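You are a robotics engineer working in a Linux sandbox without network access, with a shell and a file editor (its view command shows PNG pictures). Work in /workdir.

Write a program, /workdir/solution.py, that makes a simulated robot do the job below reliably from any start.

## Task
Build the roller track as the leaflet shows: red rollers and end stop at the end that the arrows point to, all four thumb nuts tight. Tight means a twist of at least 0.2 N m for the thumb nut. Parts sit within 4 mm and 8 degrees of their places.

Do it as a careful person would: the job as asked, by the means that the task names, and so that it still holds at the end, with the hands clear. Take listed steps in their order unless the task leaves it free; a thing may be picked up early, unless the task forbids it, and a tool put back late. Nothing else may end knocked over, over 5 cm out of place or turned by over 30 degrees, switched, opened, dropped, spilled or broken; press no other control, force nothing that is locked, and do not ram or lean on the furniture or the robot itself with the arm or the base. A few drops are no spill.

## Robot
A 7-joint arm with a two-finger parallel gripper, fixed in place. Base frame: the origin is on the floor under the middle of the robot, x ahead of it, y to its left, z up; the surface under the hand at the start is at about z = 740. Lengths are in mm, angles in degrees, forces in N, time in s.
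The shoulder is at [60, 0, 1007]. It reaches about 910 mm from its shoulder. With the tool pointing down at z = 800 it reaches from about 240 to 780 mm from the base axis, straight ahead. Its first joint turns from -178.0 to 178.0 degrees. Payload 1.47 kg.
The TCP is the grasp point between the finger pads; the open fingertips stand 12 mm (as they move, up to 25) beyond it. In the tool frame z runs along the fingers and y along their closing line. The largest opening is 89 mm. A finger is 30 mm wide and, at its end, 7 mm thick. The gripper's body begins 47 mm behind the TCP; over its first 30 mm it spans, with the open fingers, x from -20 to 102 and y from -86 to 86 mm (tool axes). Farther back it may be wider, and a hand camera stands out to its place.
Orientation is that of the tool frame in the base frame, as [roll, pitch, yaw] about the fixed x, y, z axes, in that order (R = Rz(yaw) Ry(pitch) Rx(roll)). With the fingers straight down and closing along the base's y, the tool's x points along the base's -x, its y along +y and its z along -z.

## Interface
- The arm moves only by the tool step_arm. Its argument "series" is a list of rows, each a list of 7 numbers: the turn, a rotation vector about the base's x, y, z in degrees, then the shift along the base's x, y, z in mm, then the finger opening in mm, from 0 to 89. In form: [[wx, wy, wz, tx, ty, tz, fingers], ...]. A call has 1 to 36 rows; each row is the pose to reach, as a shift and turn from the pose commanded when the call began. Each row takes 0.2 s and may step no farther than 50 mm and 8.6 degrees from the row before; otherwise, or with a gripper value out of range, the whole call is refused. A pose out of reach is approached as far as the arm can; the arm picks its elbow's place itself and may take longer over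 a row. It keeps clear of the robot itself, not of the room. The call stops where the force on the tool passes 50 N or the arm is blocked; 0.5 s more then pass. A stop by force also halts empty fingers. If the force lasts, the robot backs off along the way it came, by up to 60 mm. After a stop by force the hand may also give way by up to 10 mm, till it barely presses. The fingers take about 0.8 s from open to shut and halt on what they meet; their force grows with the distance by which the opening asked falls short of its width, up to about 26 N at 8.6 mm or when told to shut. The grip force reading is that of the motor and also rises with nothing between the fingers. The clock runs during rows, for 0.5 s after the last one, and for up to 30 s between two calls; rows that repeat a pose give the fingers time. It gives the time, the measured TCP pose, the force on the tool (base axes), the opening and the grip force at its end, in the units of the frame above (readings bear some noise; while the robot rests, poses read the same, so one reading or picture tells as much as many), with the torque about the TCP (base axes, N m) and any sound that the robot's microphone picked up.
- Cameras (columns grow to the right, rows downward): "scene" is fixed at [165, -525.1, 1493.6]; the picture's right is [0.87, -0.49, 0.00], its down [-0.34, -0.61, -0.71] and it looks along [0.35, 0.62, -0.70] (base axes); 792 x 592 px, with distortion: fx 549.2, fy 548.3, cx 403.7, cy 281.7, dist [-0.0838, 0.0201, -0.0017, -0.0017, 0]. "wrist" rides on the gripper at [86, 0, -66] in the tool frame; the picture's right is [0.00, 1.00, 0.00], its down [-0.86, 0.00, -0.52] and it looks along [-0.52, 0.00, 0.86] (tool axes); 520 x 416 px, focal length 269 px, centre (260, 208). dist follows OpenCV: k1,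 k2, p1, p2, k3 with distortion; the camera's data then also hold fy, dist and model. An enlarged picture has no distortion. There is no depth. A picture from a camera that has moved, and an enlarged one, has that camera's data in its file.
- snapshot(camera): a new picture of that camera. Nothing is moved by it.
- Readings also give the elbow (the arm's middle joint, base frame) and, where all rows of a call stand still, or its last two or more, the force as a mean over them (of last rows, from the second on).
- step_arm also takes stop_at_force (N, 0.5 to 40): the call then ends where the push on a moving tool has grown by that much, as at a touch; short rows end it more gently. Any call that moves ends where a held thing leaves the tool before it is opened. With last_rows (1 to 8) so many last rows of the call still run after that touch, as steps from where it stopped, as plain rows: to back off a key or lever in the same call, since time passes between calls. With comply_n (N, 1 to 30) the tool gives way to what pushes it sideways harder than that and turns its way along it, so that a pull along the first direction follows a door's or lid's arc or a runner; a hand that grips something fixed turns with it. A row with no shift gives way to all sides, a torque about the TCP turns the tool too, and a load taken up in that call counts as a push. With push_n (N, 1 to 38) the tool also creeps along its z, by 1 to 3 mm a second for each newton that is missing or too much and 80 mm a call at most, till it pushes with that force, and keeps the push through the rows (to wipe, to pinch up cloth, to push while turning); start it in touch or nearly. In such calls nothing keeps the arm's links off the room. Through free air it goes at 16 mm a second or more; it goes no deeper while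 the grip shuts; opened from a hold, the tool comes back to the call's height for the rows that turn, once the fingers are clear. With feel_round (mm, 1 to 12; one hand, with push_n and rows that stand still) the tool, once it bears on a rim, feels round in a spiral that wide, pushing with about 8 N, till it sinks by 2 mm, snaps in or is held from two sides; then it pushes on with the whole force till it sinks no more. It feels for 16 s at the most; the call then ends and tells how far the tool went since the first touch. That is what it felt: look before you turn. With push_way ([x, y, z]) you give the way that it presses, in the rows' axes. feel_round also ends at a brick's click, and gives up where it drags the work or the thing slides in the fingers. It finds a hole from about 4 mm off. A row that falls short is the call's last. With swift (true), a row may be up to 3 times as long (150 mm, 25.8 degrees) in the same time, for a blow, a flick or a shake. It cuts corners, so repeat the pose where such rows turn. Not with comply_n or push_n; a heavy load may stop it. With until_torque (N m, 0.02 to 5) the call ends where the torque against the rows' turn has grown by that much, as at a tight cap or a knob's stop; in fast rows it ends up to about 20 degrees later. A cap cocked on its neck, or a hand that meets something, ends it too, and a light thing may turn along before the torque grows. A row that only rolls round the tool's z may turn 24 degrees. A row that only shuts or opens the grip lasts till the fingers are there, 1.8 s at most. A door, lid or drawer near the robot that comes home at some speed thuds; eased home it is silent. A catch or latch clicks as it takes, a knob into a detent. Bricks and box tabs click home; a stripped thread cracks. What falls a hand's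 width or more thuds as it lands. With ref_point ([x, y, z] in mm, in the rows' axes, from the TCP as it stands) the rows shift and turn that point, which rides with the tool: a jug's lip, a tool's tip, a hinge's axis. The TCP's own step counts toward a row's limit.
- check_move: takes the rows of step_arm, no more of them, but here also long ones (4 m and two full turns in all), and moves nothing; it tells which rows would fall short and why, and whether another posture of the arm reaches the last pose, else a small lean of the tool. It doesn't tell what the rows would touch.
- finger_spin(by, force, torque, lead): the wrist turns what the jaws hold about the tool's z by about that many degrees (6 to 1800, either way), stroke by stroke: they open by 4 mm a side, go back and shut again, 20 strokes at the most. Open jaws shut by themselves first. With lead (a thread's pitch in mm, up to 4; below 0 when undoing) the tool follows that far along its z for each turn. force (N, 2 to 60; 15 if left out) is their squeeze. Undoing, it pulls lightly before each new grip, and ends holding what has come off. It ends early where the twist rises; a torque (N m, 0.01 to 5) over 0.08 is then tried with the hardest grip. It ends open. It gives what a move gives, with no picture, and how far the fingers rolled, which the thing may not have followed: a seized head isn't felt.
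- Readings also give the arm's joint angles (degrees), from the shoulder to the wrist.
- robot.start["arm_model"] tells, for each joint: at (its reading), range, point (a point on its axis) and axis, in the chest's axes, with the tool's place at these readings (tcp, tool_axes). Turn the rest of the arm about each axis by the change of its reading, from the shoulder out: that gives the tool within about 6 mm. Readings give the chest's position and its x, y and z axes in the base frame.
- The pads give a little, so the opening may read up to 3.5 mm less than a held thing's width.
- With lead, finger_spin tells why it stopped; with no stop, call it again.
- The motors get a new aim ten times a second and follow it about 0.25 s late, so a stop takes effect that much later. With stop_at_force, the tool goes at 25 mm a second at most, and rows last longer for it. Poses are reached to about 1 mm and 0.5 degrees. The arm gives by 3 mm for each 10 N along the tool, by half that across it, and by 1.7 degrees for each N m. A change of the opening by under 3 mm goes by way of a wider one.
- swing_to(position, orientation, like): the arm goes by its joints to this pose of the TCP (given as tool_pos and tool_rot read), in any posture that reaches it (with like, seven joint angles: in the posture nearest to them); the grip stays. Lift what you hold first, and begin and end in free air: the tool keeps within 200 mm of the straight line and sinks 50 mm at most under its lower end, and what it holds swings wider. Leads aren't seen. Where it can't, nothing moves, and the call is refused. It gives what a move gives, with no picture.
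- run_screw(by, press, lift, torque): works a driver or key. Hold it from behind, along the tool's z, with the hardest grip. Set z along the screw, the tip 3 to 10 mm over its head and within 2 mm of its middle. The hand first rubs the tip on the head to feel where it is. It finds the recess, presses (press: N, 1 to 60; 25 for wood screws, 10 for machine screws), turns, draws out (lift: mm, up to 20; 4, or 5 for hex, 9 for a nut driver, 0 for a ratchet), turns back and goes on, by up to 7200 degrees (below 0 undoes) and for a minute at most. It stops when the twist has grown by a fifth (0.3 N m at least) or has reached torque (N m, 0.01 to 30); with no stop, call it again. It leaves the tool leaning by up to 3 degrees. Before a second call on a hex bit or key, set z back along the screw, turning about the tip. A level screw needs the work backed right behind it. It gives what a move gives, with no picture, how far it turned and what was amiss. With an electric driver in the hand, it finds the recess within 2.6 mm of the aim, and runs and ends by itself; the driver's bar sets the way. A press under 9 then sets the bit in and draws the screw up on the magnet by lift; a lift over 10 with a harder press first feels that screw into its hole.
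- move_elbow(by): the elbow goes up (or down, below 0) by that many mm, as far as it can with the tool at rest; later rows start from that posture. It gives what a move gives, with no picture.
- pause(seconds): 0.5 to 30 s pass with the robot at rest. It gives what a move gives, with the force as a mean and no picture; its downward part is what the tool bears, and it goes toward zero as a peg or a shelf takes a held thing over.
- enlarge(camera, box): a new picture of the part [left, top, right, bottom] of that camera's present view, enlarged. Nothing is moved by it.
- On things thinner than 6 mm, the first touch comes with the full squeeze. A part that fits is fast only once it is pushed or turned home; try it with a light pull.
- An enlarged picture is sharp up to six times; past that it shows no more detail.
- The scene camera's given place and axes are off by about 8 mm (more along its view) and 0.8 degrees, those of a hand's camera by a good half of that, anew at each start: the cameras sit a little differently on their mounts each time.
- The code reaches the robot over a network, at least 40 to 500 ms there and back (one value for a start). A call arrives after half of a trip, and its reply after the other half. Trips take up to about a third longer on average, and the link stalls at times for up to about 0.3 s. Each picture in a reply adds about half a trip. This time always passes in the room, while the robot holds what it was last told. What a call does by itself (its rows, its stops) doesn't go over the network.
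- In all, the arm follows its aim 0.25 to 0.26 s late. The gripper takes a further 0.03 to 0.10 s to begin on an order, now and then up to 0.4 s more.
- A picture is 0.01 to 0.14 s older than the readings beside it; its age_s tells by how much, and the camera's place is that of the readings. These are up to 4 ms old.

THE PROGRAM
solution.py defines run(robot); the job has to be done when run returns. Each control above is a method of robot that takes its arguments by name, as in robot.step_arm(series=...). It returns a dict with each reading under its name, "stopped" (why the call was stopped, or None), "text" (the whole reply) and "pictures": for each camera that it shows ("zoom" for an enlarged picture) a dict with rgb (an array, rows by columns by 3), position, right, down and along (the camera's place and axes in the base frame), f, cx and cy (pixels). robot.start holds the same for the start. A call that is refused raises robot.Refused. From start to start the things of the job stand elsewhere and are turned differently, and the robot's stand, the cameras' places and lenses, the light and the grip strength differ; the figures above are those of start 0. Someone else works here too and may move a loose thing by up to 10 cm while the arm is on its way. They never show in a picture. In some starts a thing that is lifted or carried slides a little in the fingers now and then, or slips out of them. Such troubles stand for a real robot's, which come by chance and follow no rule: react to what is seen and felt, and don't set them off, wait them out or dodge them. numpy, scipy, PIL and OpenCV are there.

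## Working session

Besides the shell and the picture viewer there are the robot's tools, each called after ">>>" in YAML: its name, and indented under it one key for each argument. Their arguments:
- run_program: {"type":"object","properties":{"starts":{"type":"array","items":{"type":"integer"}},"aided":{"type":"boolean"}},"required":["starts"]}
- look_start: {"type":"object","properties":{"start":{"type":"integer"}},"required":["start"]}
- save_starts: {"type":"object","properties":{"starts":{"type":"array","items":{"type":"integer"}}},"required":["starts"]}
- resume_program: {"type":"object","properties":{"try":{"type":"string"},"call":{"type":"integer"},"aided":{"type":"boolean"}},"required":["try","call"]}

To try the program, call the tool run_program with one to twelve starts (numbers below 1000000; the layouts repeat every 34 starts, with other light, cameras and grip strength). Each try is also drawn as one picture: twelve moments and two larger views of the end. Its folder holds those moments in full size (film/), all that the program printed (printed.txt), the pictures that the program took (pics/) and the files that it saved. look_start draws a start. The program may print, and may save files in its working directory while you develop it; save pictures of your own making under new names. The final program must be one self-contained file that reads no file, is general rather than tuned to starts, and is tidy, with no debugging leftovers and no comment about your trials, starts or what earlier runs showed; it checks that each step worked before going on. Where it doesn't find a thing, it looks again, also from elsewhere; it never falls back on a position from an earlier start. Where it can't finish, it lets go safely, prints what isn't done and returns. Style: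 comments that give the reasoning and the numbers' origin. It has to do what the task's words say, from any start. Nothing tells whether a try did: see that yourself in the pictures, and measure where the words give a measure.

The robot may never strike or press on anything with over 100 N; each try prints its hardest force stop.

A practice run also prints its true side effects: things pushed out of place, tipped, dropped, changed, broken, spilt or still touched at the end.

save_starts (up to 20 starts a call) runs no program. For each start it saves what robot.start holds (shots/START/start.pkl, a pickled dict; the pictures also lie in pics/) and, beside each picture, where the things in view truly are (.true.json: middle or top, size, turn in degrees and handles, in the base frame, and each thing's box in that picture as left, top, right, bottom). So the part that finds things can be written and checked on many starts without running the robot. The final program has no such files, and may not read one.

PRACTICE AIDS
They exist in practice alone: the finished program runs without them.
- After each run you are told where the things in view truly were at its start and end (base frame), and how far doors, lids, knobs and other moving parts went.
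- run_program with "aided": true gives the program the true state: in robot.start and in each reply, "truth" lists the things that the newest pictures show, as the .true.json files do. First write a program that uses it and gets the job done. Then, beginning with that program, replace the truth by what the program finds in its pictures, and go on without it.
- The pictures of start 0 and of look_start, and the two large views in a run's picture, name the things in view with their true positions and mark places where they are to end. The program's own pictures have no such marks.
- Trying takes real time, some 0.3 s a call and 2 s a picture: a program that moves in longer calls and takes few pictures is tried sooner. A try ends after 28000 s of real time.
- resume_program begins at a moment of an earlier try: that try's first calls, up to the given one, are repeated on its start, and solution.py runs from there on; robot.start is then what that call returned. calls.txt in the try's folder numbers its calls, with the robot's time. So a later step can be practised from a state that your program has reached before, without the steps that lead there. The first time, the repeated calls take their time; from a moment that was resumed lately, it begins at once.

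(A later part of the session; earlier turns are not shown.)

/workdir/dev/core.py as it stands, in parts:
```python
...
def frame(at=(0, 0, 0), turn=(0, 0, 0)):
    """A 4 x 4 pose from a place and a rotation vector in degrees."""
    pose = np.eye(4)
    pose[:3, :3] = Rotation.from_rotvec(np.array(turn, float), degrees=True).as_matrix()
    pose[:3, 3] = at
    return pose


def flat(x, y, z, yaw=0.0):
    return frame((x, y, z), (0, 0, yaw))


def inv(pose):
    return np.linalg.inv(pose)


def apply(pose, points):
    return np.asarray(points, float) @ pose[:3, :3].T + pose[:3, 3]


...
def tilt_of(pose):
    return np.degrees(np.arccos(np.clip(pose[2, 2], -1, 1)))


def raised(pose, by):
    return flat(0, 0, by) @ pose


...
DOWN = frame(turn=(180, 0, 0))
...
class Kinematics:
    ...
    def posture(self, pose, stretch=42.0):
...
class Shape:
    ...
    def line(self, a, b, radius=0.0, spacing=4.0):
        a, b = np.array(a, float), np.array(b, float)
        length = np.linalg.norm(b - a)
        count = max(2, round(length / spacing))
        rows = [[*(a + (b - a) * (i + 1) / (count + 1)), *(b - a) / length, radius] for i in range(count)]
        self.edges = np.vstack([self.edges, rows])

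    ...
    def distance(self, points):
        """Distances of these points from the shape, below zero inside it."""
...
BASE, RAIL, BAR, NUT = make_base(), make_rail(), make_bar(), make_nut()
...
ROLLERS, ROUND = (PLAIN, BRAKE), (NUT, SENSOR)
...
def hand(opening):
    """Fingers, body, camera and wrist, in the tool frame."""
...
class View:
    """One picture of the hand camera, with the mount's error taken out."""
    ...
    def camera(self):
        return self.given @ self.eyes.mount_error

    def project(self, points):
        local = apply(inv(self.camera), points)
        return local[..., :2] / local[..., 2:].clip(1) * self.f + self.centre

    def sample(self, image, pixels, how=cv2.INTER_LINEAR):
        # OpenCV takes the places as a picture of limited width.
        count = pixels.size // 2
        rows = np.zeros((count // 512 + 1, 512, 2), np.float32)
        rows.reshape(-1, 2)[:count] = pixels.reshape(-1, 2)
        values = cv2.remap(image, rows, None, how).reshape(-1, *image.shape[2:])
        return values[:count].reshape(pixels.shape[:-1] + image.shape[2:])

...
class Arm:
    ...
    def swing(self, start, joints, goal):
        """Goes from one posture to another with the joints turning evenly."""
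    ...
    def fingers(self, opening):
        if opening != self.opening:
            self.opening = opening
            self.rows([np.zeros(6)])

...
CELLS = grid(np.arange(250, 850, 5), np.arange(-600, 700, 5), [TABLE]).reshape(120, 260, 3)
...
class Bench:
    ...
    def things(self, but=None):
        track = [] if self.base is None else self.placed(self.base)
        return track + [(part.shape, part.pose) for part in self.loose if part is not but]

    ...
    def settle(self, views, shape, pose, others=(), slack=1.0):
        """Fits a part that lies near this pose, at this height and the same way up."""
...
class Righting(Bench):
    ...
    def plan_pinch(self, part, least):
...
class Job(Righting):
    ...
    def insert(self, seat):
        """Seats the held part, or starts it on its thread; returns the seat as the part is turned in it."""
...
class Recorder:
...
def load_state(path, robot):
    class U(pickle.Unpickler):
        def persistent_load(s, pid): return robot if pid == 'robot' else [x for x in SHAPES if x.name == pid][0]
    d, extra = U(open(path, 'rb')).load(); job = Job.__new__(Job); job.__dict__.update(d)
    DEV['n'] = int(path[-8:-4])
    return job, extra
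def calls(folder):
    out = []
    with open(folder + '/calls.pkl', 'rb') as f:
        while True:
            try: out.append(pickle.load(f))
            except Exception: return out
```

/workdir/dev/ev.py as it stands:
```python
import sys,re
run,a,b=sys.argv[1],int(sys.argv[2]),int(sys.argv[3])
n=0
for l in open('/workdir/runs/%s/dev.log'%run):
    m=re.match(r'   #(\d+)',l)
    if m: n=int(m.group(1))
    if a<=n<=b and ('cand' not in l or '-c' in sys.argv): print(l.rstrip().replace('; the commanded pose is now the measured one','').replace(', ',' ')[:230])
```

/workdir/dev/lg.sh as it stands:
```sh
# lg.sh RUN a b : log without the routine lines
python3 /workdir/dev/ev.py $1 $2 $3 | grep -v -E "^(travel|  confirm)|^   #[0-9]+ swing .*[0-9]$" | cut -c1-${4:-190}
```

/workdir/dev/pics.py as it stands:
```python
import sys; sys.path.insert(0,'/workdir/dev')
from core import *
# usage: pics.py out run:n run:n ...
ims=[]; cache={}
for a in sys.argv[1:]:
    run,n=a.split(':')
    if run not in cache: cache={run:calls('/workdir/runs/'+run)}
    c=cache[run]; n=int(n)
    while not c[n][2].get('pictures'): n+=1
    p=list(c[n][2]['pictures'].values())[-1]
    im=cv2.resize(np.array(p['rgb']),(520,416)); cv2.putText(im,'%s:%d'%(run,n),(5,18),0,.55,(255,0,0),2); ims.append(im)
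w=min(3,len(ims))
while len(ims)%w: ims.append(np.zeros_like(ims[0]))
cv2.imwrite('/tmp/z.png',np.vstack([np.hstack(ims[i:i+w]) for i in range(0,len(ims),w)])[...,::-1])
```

```bash
cd /workdir; for s in 45 70 73 77 81 87; do echo "--- $s"; grep -E "^(TROUBLE|seated|track|=====|INJECT)" runs/022_start$s/dev.log | awk '/INJECT/{n++} n>=1' | awk '/^TROUBLE/{t++} t<=6' | awk '/^=====/{p=$0; next} {if(p&&/^TROUBLE/)print p; p=""; print}' | grep -v -E "^seated .* 0\.[5-9][0-9] (1.00|0.[7-9].) " | cut -c1-150 | head -22; done
```

```text
--- 45
INJECT plain roller 0.65 [ 763.38 -174.23  844.67] in base [128.42  59.62 104.89] 191
TROUBLE stopped on the way 193
track [(0.02, [290.0, -294.0]), (0.03, [367.0, -14.0])]
seated plain roller -0.01 1.00 [ 0.22 -1.16  0.07] [-0.    0.01  0.2 ] err [-355.3   28.9    0.3    4.1   90. ]
seated plain roller -0.01 1.00 [ 0.68  0.8  -0.07] [ 0.   -0.01 -0.02] err [-353.8   26.9    0.2    3.9   90. ]
seated red roller -0.01 0.00 [ 0.19 -0.1  -0.06] [ 0.   -0.02  0.2 ] err [-338.7   27.8    0.2    4.1   90. ]
seated plain roller 0.04 0.92 [-0.51 -0.81  0.35] [0.   0.   0.22] err [-352.7   -5.4    0.6    4.1   90. ]
seated plain roller 0.01 0.92 [1.51 0.22 0.14] [ 0.   -0.05  0.09] err [-349.8   27.5    0.4    4.    90. ]
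seated red roller 0.04 0.00 [ 1.32 -1.23 -0.15] [ 0.    0.02 -0.15] err [-342.7   29.     0.1    3.8   90. ]
seated plain roller -0.01 1.00 [-0.41 -0.45 -0.05] [-0.    0.01 -0.14] err [-345.9   28.2    0.2    3.8   90. ]
TROUBLE no plain roller is to be found 367
track [(0.04, [368.0, 0.0]), (0.04, [269.0, -285.0]), (0.47, [714.0, -42.0]), (0.05, [368.0, 3.0])]
TROUBLE no plain roller is to be found 458
track [(0.02, [252.0, -267.0]), (0.05, [368.0, 3.0])]
seated notched rail 0.06 0.00 [-0.99 -0.75  0.05] [ 0.   -0.01 -0.18] err [-254.3   43.4    0.     4.1    0. ]
seated notched rail 0.01 0.18 [ 0.14  1.16 -0.04] [-0.    0.   -0.03] err [-346.4   41.9   -0.1    4.2    0. ]
TROUBLE no notched rail is to be found 735
track [(0.06, [363.0, -8.0]), (0.04, [265.0, -281.0]), (0.07, [363.0, 13.0])]
===== 0 notched rail 967 tilt 137.73 [-59.64 294.44  56.56]
TROUBLE the notched rail is not where it was 970
track [(0.07, [363.0, 29.0]), (0.05, [268.0, -282.0]), (0.07, [362.0, 4.0])]
===== 0 notched rail 1216 tilt 137.79 [-28.51 281.56  67.88]
--- 70
INJECT plain roller 0.83 [672.66  18.07 851.82] in base [  1.26  -2.73 111.5 ] 120
TROUBLE stopped on the way 122
track [(0.58, [675.0, 18.0]), (0.05, [313.0, -11.0]), (0.58, [676.0, 18.0]), (0.05, [313.0, -366.0])]
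===== 7 plain roller 235 tilt 0.00 [296.71  24.46  18.9 ]
TROUBLE met something over the seat 247
track [(0.04, [313.0, 13.0]), (0.03, [313.0, -364.0]), (0.08, [234.0, 329.0])]
seated plain roller 0.06 1.00 [0.73 0.73 0.09] [ 0.    0.   -0.11] err [-559.2  192.8    0.1   -1.    90. ]
seated plain roller 0.01 0.99 [ 0.64 -0.2   0.08] [-0.   -0.02 -0.21] err [-524.7  191.6    0.1   -1.    90. ]
seated red roller 0.07 0.00 [0.28 0.37 0.04] [-0.   -0.01  0.08] err [-323.1  396.5    0.1   -0.8   90. ]
seated plain roller -0.05 0.78 [ 0.3  -0.92 -0.07] [ 0.    0.02 -0.01] err [-489.6  192.6   -0.    -0.8   90. ]
seated red roller 0.03 0.00 [0.12 0.2  0.04] [-0.    0.    0.06] err [-357.3  396.6    0.1   -0.8   90. ]
===== 2 plain roller 435 tilt 0.40 [ 469.6  -609.6    19.31]
TROUBLE the track is not where it was 445
track [(0.06, [235.0, 342.0]), (0.05, [319.0, -17.0]), (0.04, [318.0, -374.0])]
seated notched rail -0.00 0.00 [-0.07  0.12  0.01] [-0.    0.   -0.27] err [-394.6  370.6   -0.    -1.     0. ]
seated notched rail 0.03 0.14 [ 0.62  1.62 -0.08] [ 0.   -0.04 -0.16] err [-393.6  278.3   -0.1   -0.9    0. ]
TROUBLE no notched rail is to be found 752
track [(0.16, [219.0, 337.0]), (0.11, [313.0, -19.0]), (0.06, [313.0, -364.0])]
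TROUBLE no notched rail is to be found 993
track [(0.16, [219.0, 338.0]), (0.13, [313.0, 18.0]), (0.07, [313.0, -370.0])]
TROUBLE no notched rail is to be found 1234
track [(0.17, [218.0, 343.0]), (0.11, [313.0, -24.0]), (0.06, [318.0, -367.0])]
--- 73
INJECT plain roller 0.92 [621.23 -99.2  853.55] in base [ 32.16  10.   113.12] 182
TROUBLE stopped on the way 184
track [(0.05, [722.0, 451.0])]
TROUBLE the track can't be looked at 397
track [(0.05, [722.0, 450.0]), (0.05, [722.0, 451.0])]
TROUBLE the track can't be looked at 608
track [(0.05, [718.0, 441.0]), (0.03, [167.0, 349.0])]
TROUBLE the track can't be looked at 810
track [(0.12, [716.0, 426.0]), (0.06, [263.0, -210.0])]
TROUBLE the track can't be looked at 1000
track [(0.14, [716.0, 421.0]), (0.05, [263.0, -347.0])]
TROUBLE the track can't be looked at 1166
track [(0.13, [717.0, 421.0]), (0.07, [264.0, -175.0]), (0.04, [168.0, 349.0])]
--- 77
INJECT notched rail 0.85 [491.01 -78.69 854.07] in base [-34.07 -31.46 113.87] 48
TROUBLE stopped on the way 50
track [(0.58, [522.0, -113.0]), (0.58, [522.0, -113.0]), (0.13, [216.0, -202.0]), (0.09, [427.0, 410.0])]
INJECT plain roller 0.45 [ 622.15 -279.09  865.25] in base [163.21 104.07 125.06] 226
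TROUBLE stopped on the way 228
track [(0.53, [521.0, -114.0]), (0.07, [222.0, -193.0]), (0.53, [521.0, -114.0]), (0.04, [219.0, 363.0])]
TROUBLE no plain roller is to be found 419
track [(0.05, [218.0, 361.0])]
seated plain roller -0.01 1.00 [ 0.  0. -0.] [-0. -0. -0.] err [-306.2  472.9   -0.1    0.8   90. ]
seated plain roller -0.01 1.00 [ 0.05  1.72 -0.31] [0.   0.02 0.11] err [-306.4  437.2   -0.4    0.9   90. ]
seated red roller -0.01 0.00 [-1.02 -0.58 -0.32] [ 0.   -0.   -0.25] err [-301.9  439.5   -0.4    0.6   90. ]
seated plain roller 0.01 1.00 [ 0.86 -0.3   0.02] [-0.    0.    0.33] err [-307.3  405.2   -0.1    1.2   90. ]
seated plain roller -0.02 1.00 [0.34 0.48 0.  ] [ 0.  -0.  -0.1] err [-306.9  370.4   -0.1    0.7   90. ]
seated red roller -0.01 0.00 [ 0.46  1.51 -0.11] [ 0.   -0.    0.23] err [-303.3  471.4   -0.2    1.1   90. ]
seated plain roller 0.00 0.73 [ 0.2  -0.5  -0.01] [-0.   -0.01 -0.04] err [-306.4  336.4   -0.1    0.8   90. ]
TROUBLE no plain roller is to be found 590
track [(0.08, [218.0, 375.0]), (0.1, [216.0, -331.0]), (0.08, [376.0, 411.0])]
seated notched rail 0.05 0.01 [ 0.61 -0.35  0.07] [-0.    0.08 -0.16] err [-212.3 -220.9   -0.     1.2    0. ]
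seated notched rail -0.01 0.26 [-0.02 -0.11 -0.04] [-0.   -0.04  0.13] err [-305.8 -220.9   -0.1    1.5    0. ]
TROUBLE no notched rail is to be found 918
track [(0.15, [215.0, -332.0]), (0.15, [215.0, -331.0]), (0.0, [235.0, 379.0])]
===== 0 notched rail 1149 tilt 1.20 [-219.3   261.75    9.19]
--- 81
INJECT red roller 0.48 [ 688.09 -153.01  852.07] in base [203.99  -1.32 111.88] 155
TROUBLE stopped on the way 157
track [(0.61, [678.0, 51.0]), (0.05, [314.0, -27.0]), (0.61, [678.0, 51.0]), (0.03, [319.0, -368.0])]
INJECT guide bar 0.64 [652.07 184.17 853.13] in base [-136.13  -17.57  113.09] 267
TROUBLE stopped on the way 269
track [(0.02, [314.0, -367.0]), (0.03, [280.0, 341.0])]
seated guide bar -0.00 0.00 [-0.4  -0.55  0.02] [ 0.   -0.01  0.05] err [-330.3  101.8    7.1   23.1   12. ]
===== 10 guide bar 347 tilt 178.44 [-36.81 527.7   55.23]
TROUBLE the guide bar is not where it was set down 372
track [(0.02, [281.0, 337.0]), (0.02, [319.0, -365.0]), (0.03, [291.0, 341.0])]
seated plain roller -0.01 0.48 [-1.07  0.66  0.2 ] [-0.    0.01  0.09] err [-296.1  257.1    0.3   42.    90. ]
seated plain roller -0.00 0.90 [ 0.68 -0.51  0.11] [-0.   -0.01  0.08] err [-320.   232.7    0.2   42.    90. ]
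seated red roller 0.01 0.00 [ 0.52  0.82 -0.13] [-0.    0.02 -0.21] err [-476.1  291.5    0.   -43.3   90. ]
seated plain roller -0.01 1.00 [-0.88  0.02 -0.01] [-0.   -0.01 -0.09] err [-343.3  207.2    0.1   41.9   90. ]
seated plain roller -0.00 1.00 [-0.17 -0.1   0.07] [-0.   -0.01 -0.23] err [-367.8  183.8    0.2   41.7   90. ]
seated red roller 0.01 0.00 [ 0.78  0.89 -0.04] [-0.    0.02 -0.2 ] err [-452.3  315.7    0.1  -43.2   90. ]
seated plain roller 0.03 0.94 [-0.92  0.84 -0.17] [-0.    0.   -0.44] err [-392.   158.6   -0.    41.5   90. ]
seated plain roller 0.00 0.45 [-0.37  0.44  0.04] [ 0.   -0.02  0.04] err [-416.1  135.2    0.2   42.    90. ]
TROUBLE no plain roller is to be found 466
track [(0.04, [283.0, 337.0]), (0.07, [314.0, -25.0]), (0.05, [314.0, -378.0]), (0.04, [285.0, 324.0])]
seated notched rail 0.06 0.00 [-0.17 -0.28 -0.17] [-0.   -0.08 -0.27] err [-268.5  -72.3   -0.2   -3.     0. ]
seated notched rail -0.01 0.27 [-0.5  -0.19 -0.09] [-0.   -0.   -0.35] err [-363.   -72.1   -0.1   -3.1    0. ]
--- 87
INJECT red roller 0.45 [ 496.04 -201.6   851.27] in base [252.8  -55.04 111.41] 117
TROUBLE stopped on the way 119
track [(0.53, [549.0, 52.0]), (0.53, [549.0, 52.0]), (0.08, [220.0, 379.0]), (0.04, [217.0, -323.0])]
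INJECT guide bar 0.57 [564.95 204.65 859.78] in base [-153.09   17.56  119.83] 283
TROUBLE stopped on the way 285
track [(0.04, [230.0, 380.0])]
seated guide bar 0.09 0.00 [ 0.    0.1  -0.01] [ 0.    0.   -0.38] err [-256.4  187.9    7.   -34.2  158. ]
===== 10 guide bar 372 tilt 178.46 [371.4  321.66  56.25]
TROUBLE the guide bar is not where it was set down 398
track [(0.05, [223.0, 377.0]), (0.04, [217.0, -330.0]), (0.02, [234.0, 379.0])]
seated plain roller -0.00 1.00 [ 1.31 -0.18  0.1 ] [-0.   -0.02 -0.06] err [-330.7  325.4    0.1    1.5   90. ]
seated plain roller 0.02 1.00 [ 0.46 -0.48  0.05] [ 0.   -0.06  0.38] err [-327.4  290.8    0.1    1.9   90. ]
seated plain roller 0.06 1.00 [-0.9   0.05 -0.03] [ 0.   -0.01 -0.11] err [-327.3  257.3    0.     1.4   90. ]
seated red roller 0.07 0.00 [-0.5  -0.15  0.19] [-0.    0.06 -0.  ] err [-320.5  291.7    0.2    1.5   90. ]
seated plain roller 0.06 1.00 [ 2.44 -0.06 -0.05] [-0.    0.02 -0.08] err [-327.4  223.3   -0.     1.4   90. ]
seated red roller 0.05 0.00 [-0.36  0.1  -0.07] [ 0.   -0.03 -0.02] err [-322.1  325.4   -0.     1.5   90. ]
seated plain roller 0.01 0.85 [-2.47 -0.76  0.02] [-0.    0.01 -0.05] err [-321.   190.3    0.1    1.5   90. ]
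seated plain roller 0.07 0.64 [-1.18 -0.29 -0.18] [0.   0.03 0.11] err [-320.8  155.8   -0.1    1.6   90. ]
TROUBLE no plain roller is to be found 516
track [(0.12, [221.0, 394.0]), (0.09, [219.0, -323.0]), (0.06, [229.0, 359.0])]
seated notched rail 0.20 0.00 [-0.11 -0.69  0.33] [-0.    0.09  0.02] err [-233.   343.2    0.3   -1.1    0. ]
seated notched rail 0.00 0.29 [ 0.15  0.31 -0.19] [0.   0.09 0.28] err [-327.4  343.2   -0.2   -0.8    0. ]
```

```bash
cd /workdir; cat > /tmp/t1.py <<'E'
import sys; sys.path.insert(0,'/workdir/dev')
from core import *
job,_=load_state('/workdir/runs/022_start35/state_0126.pkl',None)
part=[p for p in job.loose if p.shape is RAIL][0]
t=time.time(); opts=list(itertools.islice(job.plan_pinch(part,1.5),14)); print(time.time()-t)
spin,grasp,width,opening,roll=opts[0]
shape=RAIL
lying = frame(turn=(roll, 0, 0)); lying = raised(lying, -apply(lying, shape.hull)[:, 2].min())
known = np.min([thing.distance(apply(inv(pose), CELLS.reshape(-1, 3))) for thing, pose in job.things()], 0) < 15
safe = ndimage.binary_erosion(ndimage.binary_closing(job.bare | known.reshape(job.bare.shape)), iterations=3)
im=np.dstack([job.bare*255,safe*255,known.reshape(job.bare.shape)*255]).astype('u1')[::-1,::-1]
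cv2.imwrite('/tmp/z.png',cv2.resize(im,None,fx=4,fy=4,interpolation=0))
for x,y in ((480,0),(560,-150),(560,150),(650,200)):
    print(x,y,[ (yaw,job.arm.kinematics.posture(flat(x,y,740,yaw)@lying@grasp,45) is not None) for yaw in range(0,360,30)])
print(apply(lying@grasp,hand(28).hull).min(0),apply(lying@grasp,hand(28).hull).max(0))
E
python3 /tmp/t1.py
```

```text
pinch -0.72 24 27 roll 24 -> [0] lean 0.45 [ 0.   20.08 36.  ]
pinch -0.72 24 27 roll -24 -> [0] lean 0.45 [  0.   -20.08  36.  ]
pinch -0.70 24 27 roll 15 -> [0] lean 9.55 [ 0.   22.52 40.16]
pinch -0.70 24 27 roll -15 -> [0] lean 9.55 [  0.   -22.52  40.16]
pinch -0.38 24 27 roll 24 -> [0] lean 0.45 [ 0.   20.08 40.  ]
pinch -0.38 24 27 roll -24 -> [0] lean 0.45 [  0.   -20.08  40.  ]
pinch -0.35 24 27 roll 15 -> [0] lean 9.55 [ 0.   21.83 44.1 ]
pinch -0.35 24 27 roll -15 -> [0] lean 9.55 [  0.   -21.83  44.1 ]
pinch -0.28 24 27 roll 24 -> [0] lean 0.45 [ 0.   20.08 44.  ]
pinch -0.28 24 27 roll -24 -> [0] lean 0.45 [  0.   -20.08  44.  ]
pinch -0.21 24 27 roll 24 -> [0] lean 0.45 [ 0.   24.08 36.  ]
pinch -0.21 24 27 roll -24 -> [0] lean 0.45 [  0.   -24.08  36.  ]
pinch -0.04 24 27 roll 6 -> [0] lean 19.55 [ 0.   22.76 45.05]
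pinch -0.04 24 27 roll -6 -> [0] lean 19.55 [  0.   -22.76  45.05]
4.550502300262451
480 0 [(0, True), (30, True), (60, False), (90, False), (120, False), (150, True), (180, True), (210, True), (240, False), (270, False), (300, False), (330, True)]
560 -150 [(0, True), (30, True), (60, False), (90, False), (120, True), (150, True), (180, True), (210, False), (240, False), (270, False), (300, False), (330, True)]
560 150 [(0, True), (30, True), (60, True), (90, False), (120, False), (150, True), (180, True), (210, True), (240, False), (270, False), (300, False), (330, False)]
650 200 [(0, False), (30, True), (60, True), (90, False), (120, False), (150, True), (180, True), (210, False), (240, False), (270, False), (300, False), (330, False)]
[-60.   -25.2   17.83] [ 60.   267.66 205.24]
```

View /tmp/z.png

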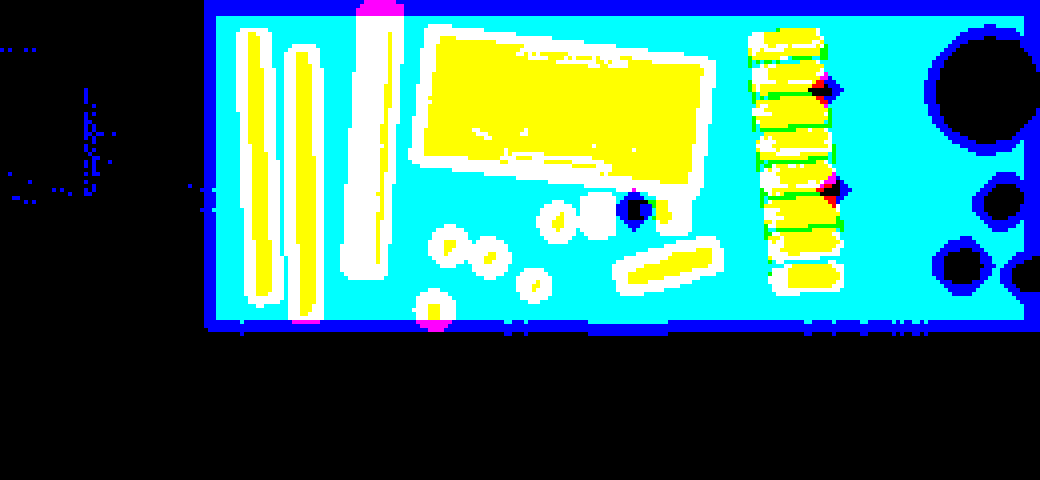

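```bash
cd /workdir; bash dev/lg.sh 022_start68 62 72; python3 - <<'E'
import sys; sys.path.insert(0,'/workdir/dev')
from core import *
c=calls('/workdir/runs/022_start68')
for n in range(60,76):
    t=[x for x in c[n][2].get('truth',[]) if x['name']=='notched rail']
    if t: print(n,c[n][0],[(x['centre'],x['yaw'],x['tilt']) for x in t])
E
python3 dev/pics.py 022_start68:65 022_start71:173 022_start71:175 022_start72:148 022_start72:142 022_start71:152
```

```text
   #64 step_ [0.0 -0.0 -0.0 0.0 0.0 -24.0 27.0] t 152.80 [607.7 145.6 811.0] [-179.7 8.5 31.2] F [0.5 -0.5 -0.6] g 26.60 0.00
check notched rail 0.74 0.97 0.73 moved [-0.61 -0.37 -0.25] [-0.    0.19  0.  ] err [ 0.5  0.1 -0.1  0.1 90. ]
   #66 step_ [-0.0 0.0 -0.2 -3.4 -2.6 -29.3 27.0] t 155.10 [605.9 142.8 793.4] [-179.7 8.4 31.3] F [0.6 0.9 0.9] g 26.90 0.80 stopped in row 6: the force
TROUBLE the fingers met something 66
   #67 step_ [0.0 0.0 0.0 0.0 0.0 0.0 34.0] t 156.20 [604.8 142.0 792.7] [-179.7 8.5 31.2] F [-0.6 0.6 -2.0] g 33.40 0.10
   #68 step_ [-0.0 -0.0 -0.0 0.0 0.0 83.2 34.0] t 158.10 [605.8 144.4 878.7] [-179.7 8.4 31.3] F [0.2 0.1 -1.9] g 33.20 0.00
   #69 step_ [0.0 0.0 0.0 0.0 0.0 0.0 89.0] t 159.60 [605.8 144.3 878.7] [-179.7 8.6 31.2] F [0.5 -0.3 0.1] g 88.60 0.00
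60 swing_to [([618.0, 151.0, 759.0], -59.0, 90), ([550.0, 369.0, 755.0], 0.0, 0)]
61 snapshot [([618.0, 151.0, 759.0], -59.0, 90), ([550.0, 369.0, 755.0], 0.0, 0)]
62 enlarge [([618.0, 151.0, 759.0], -59.0, 90), ([550.0, 369.0, 755.0], 0.0, 0)]
63 swing_to [([618.0, 151.0, 759.0], -59.0, 90), ([550.0, 369.0, 755.0], 0.0, 0)]
64 step_arm [([618.0, 151.0, 759.0], -59.0, 90), ([550.0, 369.0, 755.0], 0.0, 0)]
65 snapshot [([618.0, 151.0, 759.0], -59.0, 90), ([550.0, 369.0, 755.0], 0.0, 0)]
66 step_arm [([618.0, 150.0, 759.0], -59.0, 90), ([550.0, 369.0, 755.0], 0.0, 0)]
67 step_arm [([617.0, 150.0, 759.0], -59.0, 90), ([550.0, 369.0, 755.0], 0.0, 0)]
68 step_arm [([618.0, 152.0, 845.0], -59.0, 90), ([550.0, 369.0, 755.0], 0.0, 0)]
69 step_arm [([632.0, 136.0, 759.0], -56.0, 90), ([550.0, 369.0, 755.0], 0.0, 0)]
70 swing_to [([632.0, 136.0, 759.0], -56.0, 90), ([550.0, 369.0, 755.0], 0.0, 0)]
71 snapshot [([632.0, 136.0, 759.0], -56.0, 90), ([550.0, 369.0, 755.0], 0.0, 0)]
72 swing_to [([632.0, 136.0, 759.0], -56.0, 90), ([550.0, 369.0, 755.0], 0.0, 0)]
73 snapshot [([632.0, 136.0, 759.0], -56.0, 90), ([550.0, 369.0, 755.0], 0.0, 0)]
74 swing_to [([632.0, 136.0, 759.0], -56.0, 90), ([550.0, 369.0, 755.0], 0.0, 0)]
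75 snapshot [([632.0, 136.0, 759.0], -56.0, 90), ([550.0, 369.0, 755.0], 0.0, 0)]
```

View /tmp/z.png

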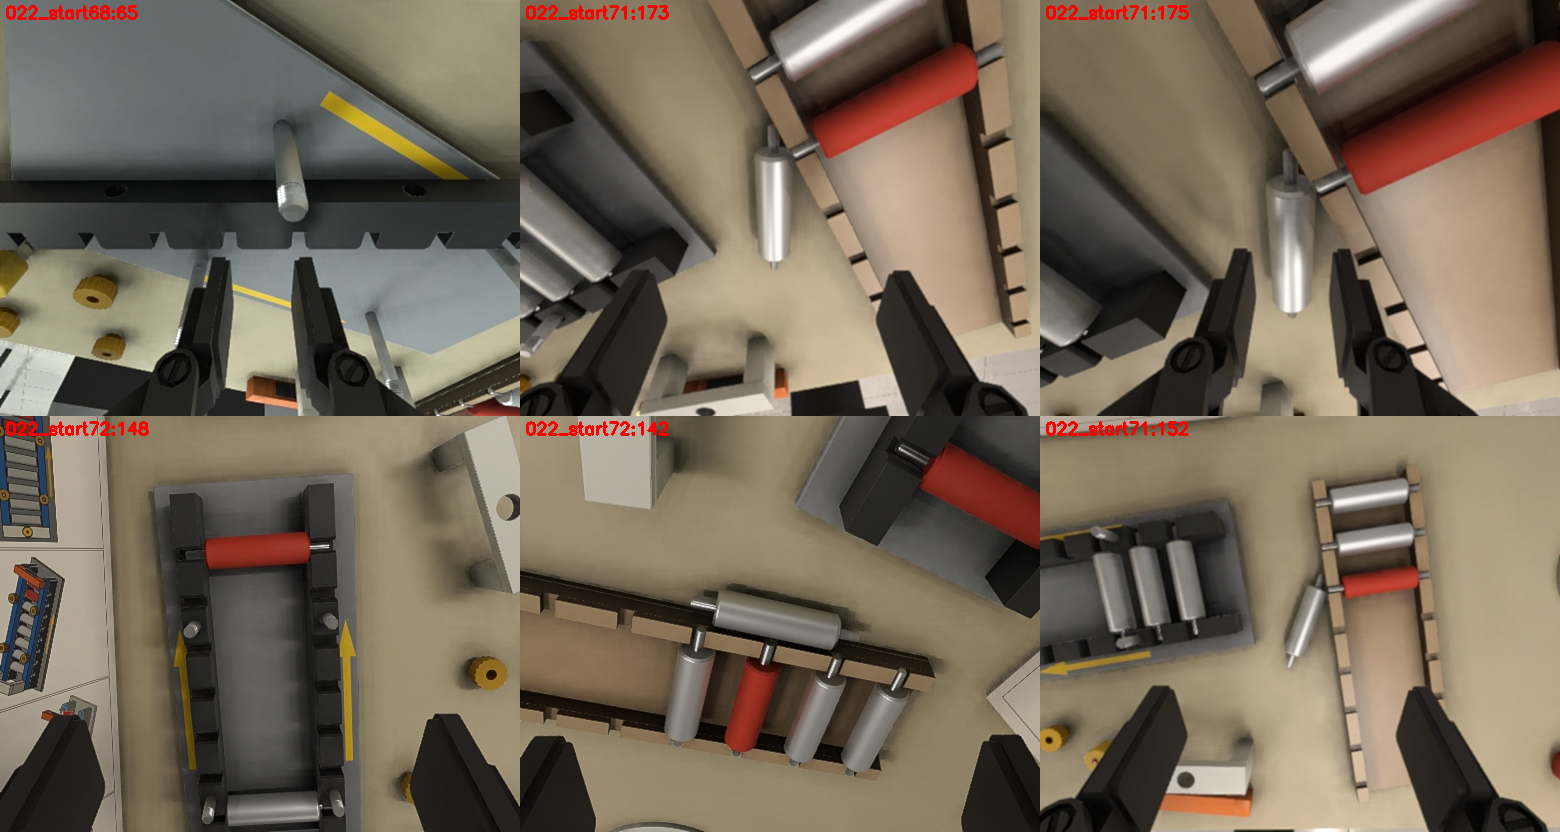

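```bash
cd /workdir; cat > /tmp/t2.py <<'E'
import sys; sys.path.insert(0,'/workdir/dev')
from core import *
c=calls('/workdir/runs/022_start68')
job,_=load_state('/workdir/runs/022_start68/state_0062.pkl',None)
part=[p for p in job.loose if p.shape is RAIL and tilt_of(p.pose)>50][0]
v=View(c[65][2]['pictures']['wrist'],26.6,job.eyes)
pose=job.settle([v],RAIL,part.pose,job.things(part),0.3)
up=np.sign(pose[2,1])
xs=np.arange(-60,60,0.125); zs=np.arange(34,-4,-0.125)
def rect(v,pose,xs,zs,y):
    P=np.stack(np.broadcast_arrays(xs[None],y,zs[:,None]),-1)
    return v.sample(np.asarray(c[65][2]['pictures']['wrist']['rgb']).astype('f4'),v.project(apply(pose,P)),cv2.INTER_CUBIC)
im=(255*(rect(v,pose,xs,zs,9*up).clip(0,255)/255)**.6).astype('u1').copy()
for x in range(-60,61,5): cv2.line(im,(int((x+60)*8),0),(int((x+60)*8),8+8*(x%10==0)),(255,0,0))
for z in range(0,31,6): cv2.line(im,(0,int((34-z)*8)),(15,int((34-z)*8)),(255,0,0))
for x in (-51,-17,17,51):
    for s in(-5,5): cv2.line(im,(int((x+s+60)*8),20),(int((x+s+60)*8),32),(0,255,0))
cv2.imwrite('/tmp/a.png',im[...,::-1])
# rack
c=calls('/workdir/runs/022_start71')
job,_=load_state('/workdir/runs/022_start71/state_0021.pkl',None)
ps=np.array([p.pose[:3,3] for p in job.loose if p.shape in ROLLERS]); m=ps.mean(0); ax=np.linalg.eigh(np.cov(ps[:,:2].T))[1][:,-1]
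print(m,ax,np.sort((ps-m)[:,:2]@ax))
R=flat(*m[:2],740,np.degrees(np.arctan2(ax[1],ax[0])))
out=[]
for n,z in ((152,22),(152,0),(173,22)):
    while not c[n][2].get('pictures'): n+=1
    p=list(c[n][2]['pictures'].values())[-1]; v=View(p,88,job.eyes)
    xs=np.arange(-192,192,0.4); ys=np.arange(66,-66,-0.4)
    P=np.stack(np.broadcast_arrays(xs[None],ys[:,None],z),-1)
    b=v.sample(np.asarray(p['rgb']).astype('f4'),v.project(apply(R,P)),cv2.INTER_CUBIC).clip(0,255).astype('u1').copy()
    for x in range(-190,191,10): cv2.line(b,(int((x+192)*2.5),0),(int((x+192)*2.5),5+8*(x%50==0)),(255,0,0))
    for y in range(-60,61,10): cv2.line(b,(0,int((66-y)*2.5)),(8+8*(y%50==0),int((66-y)*2.5)),(255,0,0))
    out.append(b); print(apply(inv(R),v.camera[:3,3]))
cv2.imwrite('/tmp/z.png',np.vstack([im]+out)[...,::-1])
E
python3 /tmp/t2.py; python3 - <<'E'
import json,glob
t=json.load(open(glob.glob('/workdir/shots/3/pics/*scene.true.json')[0])); t=t if isinstance(t,list) else t.get('things',t)
print(set(x['name'] for x in t))
E
```

```text
[ 607.17 -179.91  758.75] [-0.99 -0.15] [-146.71 -104.52  -62.65  -21.01   21.16   63.34  104.03  146.36]
[-59.03 -83.83 290.5 ]
[-59.03 -83.83 290.5 ]
[-109.73  -33.91  155.33]
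{'track base', 'brake roller', 'sensor bridge', 'tray sensor', 'plain roller', 'notched rail', 'end stop', 'guide bar'}
```

View /tmp/z.png

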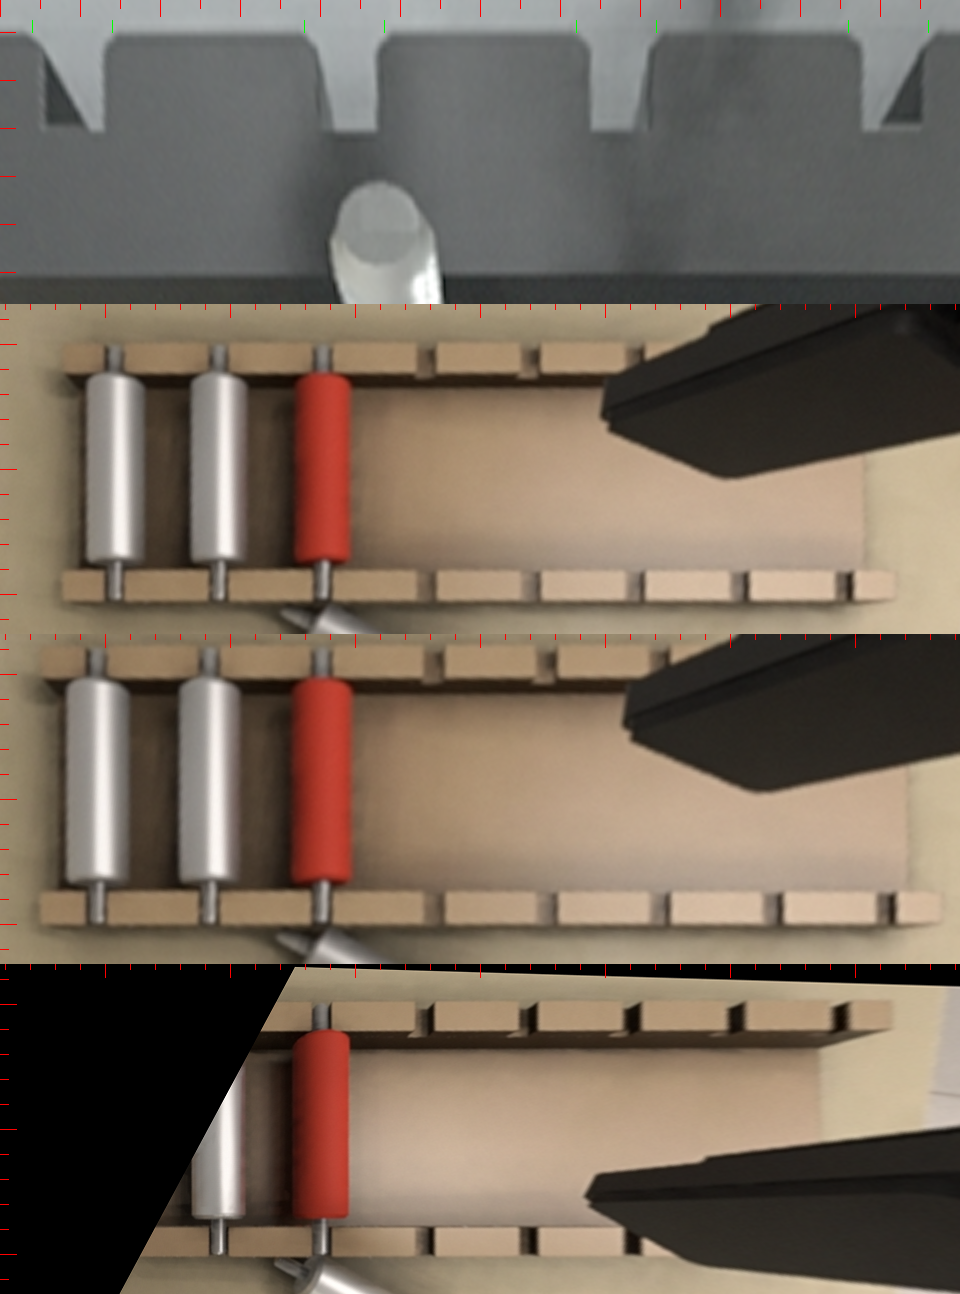

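```bash
cd /workdir; cat > solution.py <<'E'
import sys
sys.path.insert(0, '/workdir/dev')
from core import *
def run(robot):
    r = Recorder(robot); arm = Arm(r)
    p = robot.start['pictures']['scene']; eye = np.array(p['position'])
    at = np.array([430., -130, 1000])
    for yaw, lean, opening in ((-34, 40, 32), (56, 40, 32), (-34, 40, 89)):
        bearing = np.degrees(np.arctan2(*(at - eye)[1::-1]))
        pose = flat(*at, bearing) @ frame(turn=(0, -0.0, 0)) @ flat(0, 0, 0, yaw + 34) @ DOWN
        j = arm.kinematics.posture(pose)
        arm.swing(np.array(arm.reading['joint angles']), j, pose); arm.fingers(opening)
        q = np.array([p['right'], p['down'], p['along']]) @ (at + (0, 0, 70) - eye); c = q[:2] / q[2] * p['f'] + (p['cx'], p['cy'])
        r.enlarge(camera='scene', box=[c[0] - 150, c[1] - 125, c[0] + 150, c[1] + 100])
E
```

```text
(no output)
```

>>> run_program:
  starts: [0]
  aided: true

```text
start 0: the program crashed; ended at 5 s after 3 calls; force stops 0; side effects: none; picture: runs/023_start0/film.png
truly, at the start (base frame, mm): track base middle [612.0, 96.0, 772.0], turned -87.0 degrees; notched rail middle [565.0, 324.0, 755.0], turned 2.0 degrees; guide bar middle [589.0, 420.0, 753.0], turned -1.0 degrees; notched rail middle [550.0, 369.0, 755.0], turned 0.0 degrees; guide bar middle [551.0, 488.0, 753.0], turned -1.0 degrees; plain roller middle [424.0, -263.0, 759.0], turned 15.0 degrees; plain roller middle [465.0, -252.0, 759.0], turned 15.0 degrees; plain roller middle [546.0, -231.0, 759.0], turned 15.0 degrees; plain roller middle [587.0, -220.0, 759.0], turned 15.0 degrees; plain roller middle [668.0, -199.0, 759.0], turned 15.0 degrees; plain roller middle [708.0, -188.0, 759.0], turned 15.0 degrees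; brake roller middle [505.0, -242.0, 759.0], turned 15.0 degrees; brake roller middle [627.0, -210.0, 759.0], turned 15.0 degrees; end stop middle [385.0, -31.0, 750.0], turned -176.0 degrees; sensor bridge middle [458.0, -55.0, 765.0], turned 29.0 degrees; tray sensor middle [497.0, 264.0, 755.0], turned -83.0 degrees
truly, at the end (base frame, mm): track base middle [612.0, 96.0, 772.0], turned -87.0 degrees; notched rail middle [565.0, 324.0, 755.0], turned 2.0 degrees; guide bar middle [589.0, 420.0, 753.0], turned -1.0 degrees; notched rail middle [550.0, 369.0, 755.0], turned 0.0 degrees; guide bar middle [551.0, 488.0, 753.0], turned -1.0 degrees; plain roller middle [424.0, -263.0, 759.0], turned 15.0 degrees; plain roller middle [465.0, -252.0, 759.0], turned 15.0 degrees; plain roller middle [546.0, -231.0, 759.0], turned 15.0 degrees; plain roller middle [587.0, -220.0, 759.0], turned 15.0 degrees; plain roller middle [668.0, -199.0, 759.0], turned 15.0 degrees; plain roller middle [708.0, -188.0, 759.0], turned 15.0 degrees; brake roller middle [505.0, -242.0, 759.0], turned 15.0 degrees; brake roller middle [627.0, -210.0, 759.0], turned 15.0 degrees; end stop middle [385.0, -31.0, 750.0], turned -176.0 degrees; sensor bridge middle [458.0, -55.0, 765.0], turned 29.0 degrees; tray sensor middle [497.0, 264.0, 755.0], turned -83.0 degrees
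Traceback (most recent call last):
  File "solution.py", line 12, in run
    arm.swing(np.array(arm.reading['joint angles']), j, pose); arm.fingers(opening)
    ~~~~~~~~~^^^^^^^^^^^^^^^^^^^^^^^^^^^^^^^^^^^^^^^^^^^^^^^^
  File "/workdir/dev/core.py", line 860, in swing
    self.reading = self.robot.swing_to(position=goal[:3, 3].tolist(), orientation=angles.tolist(), like=joints.tolist())
                                                                                                        ^^^^^^^^^^^^^
AttributeError: 'NoneType' object has no attribute 'tolist'
```

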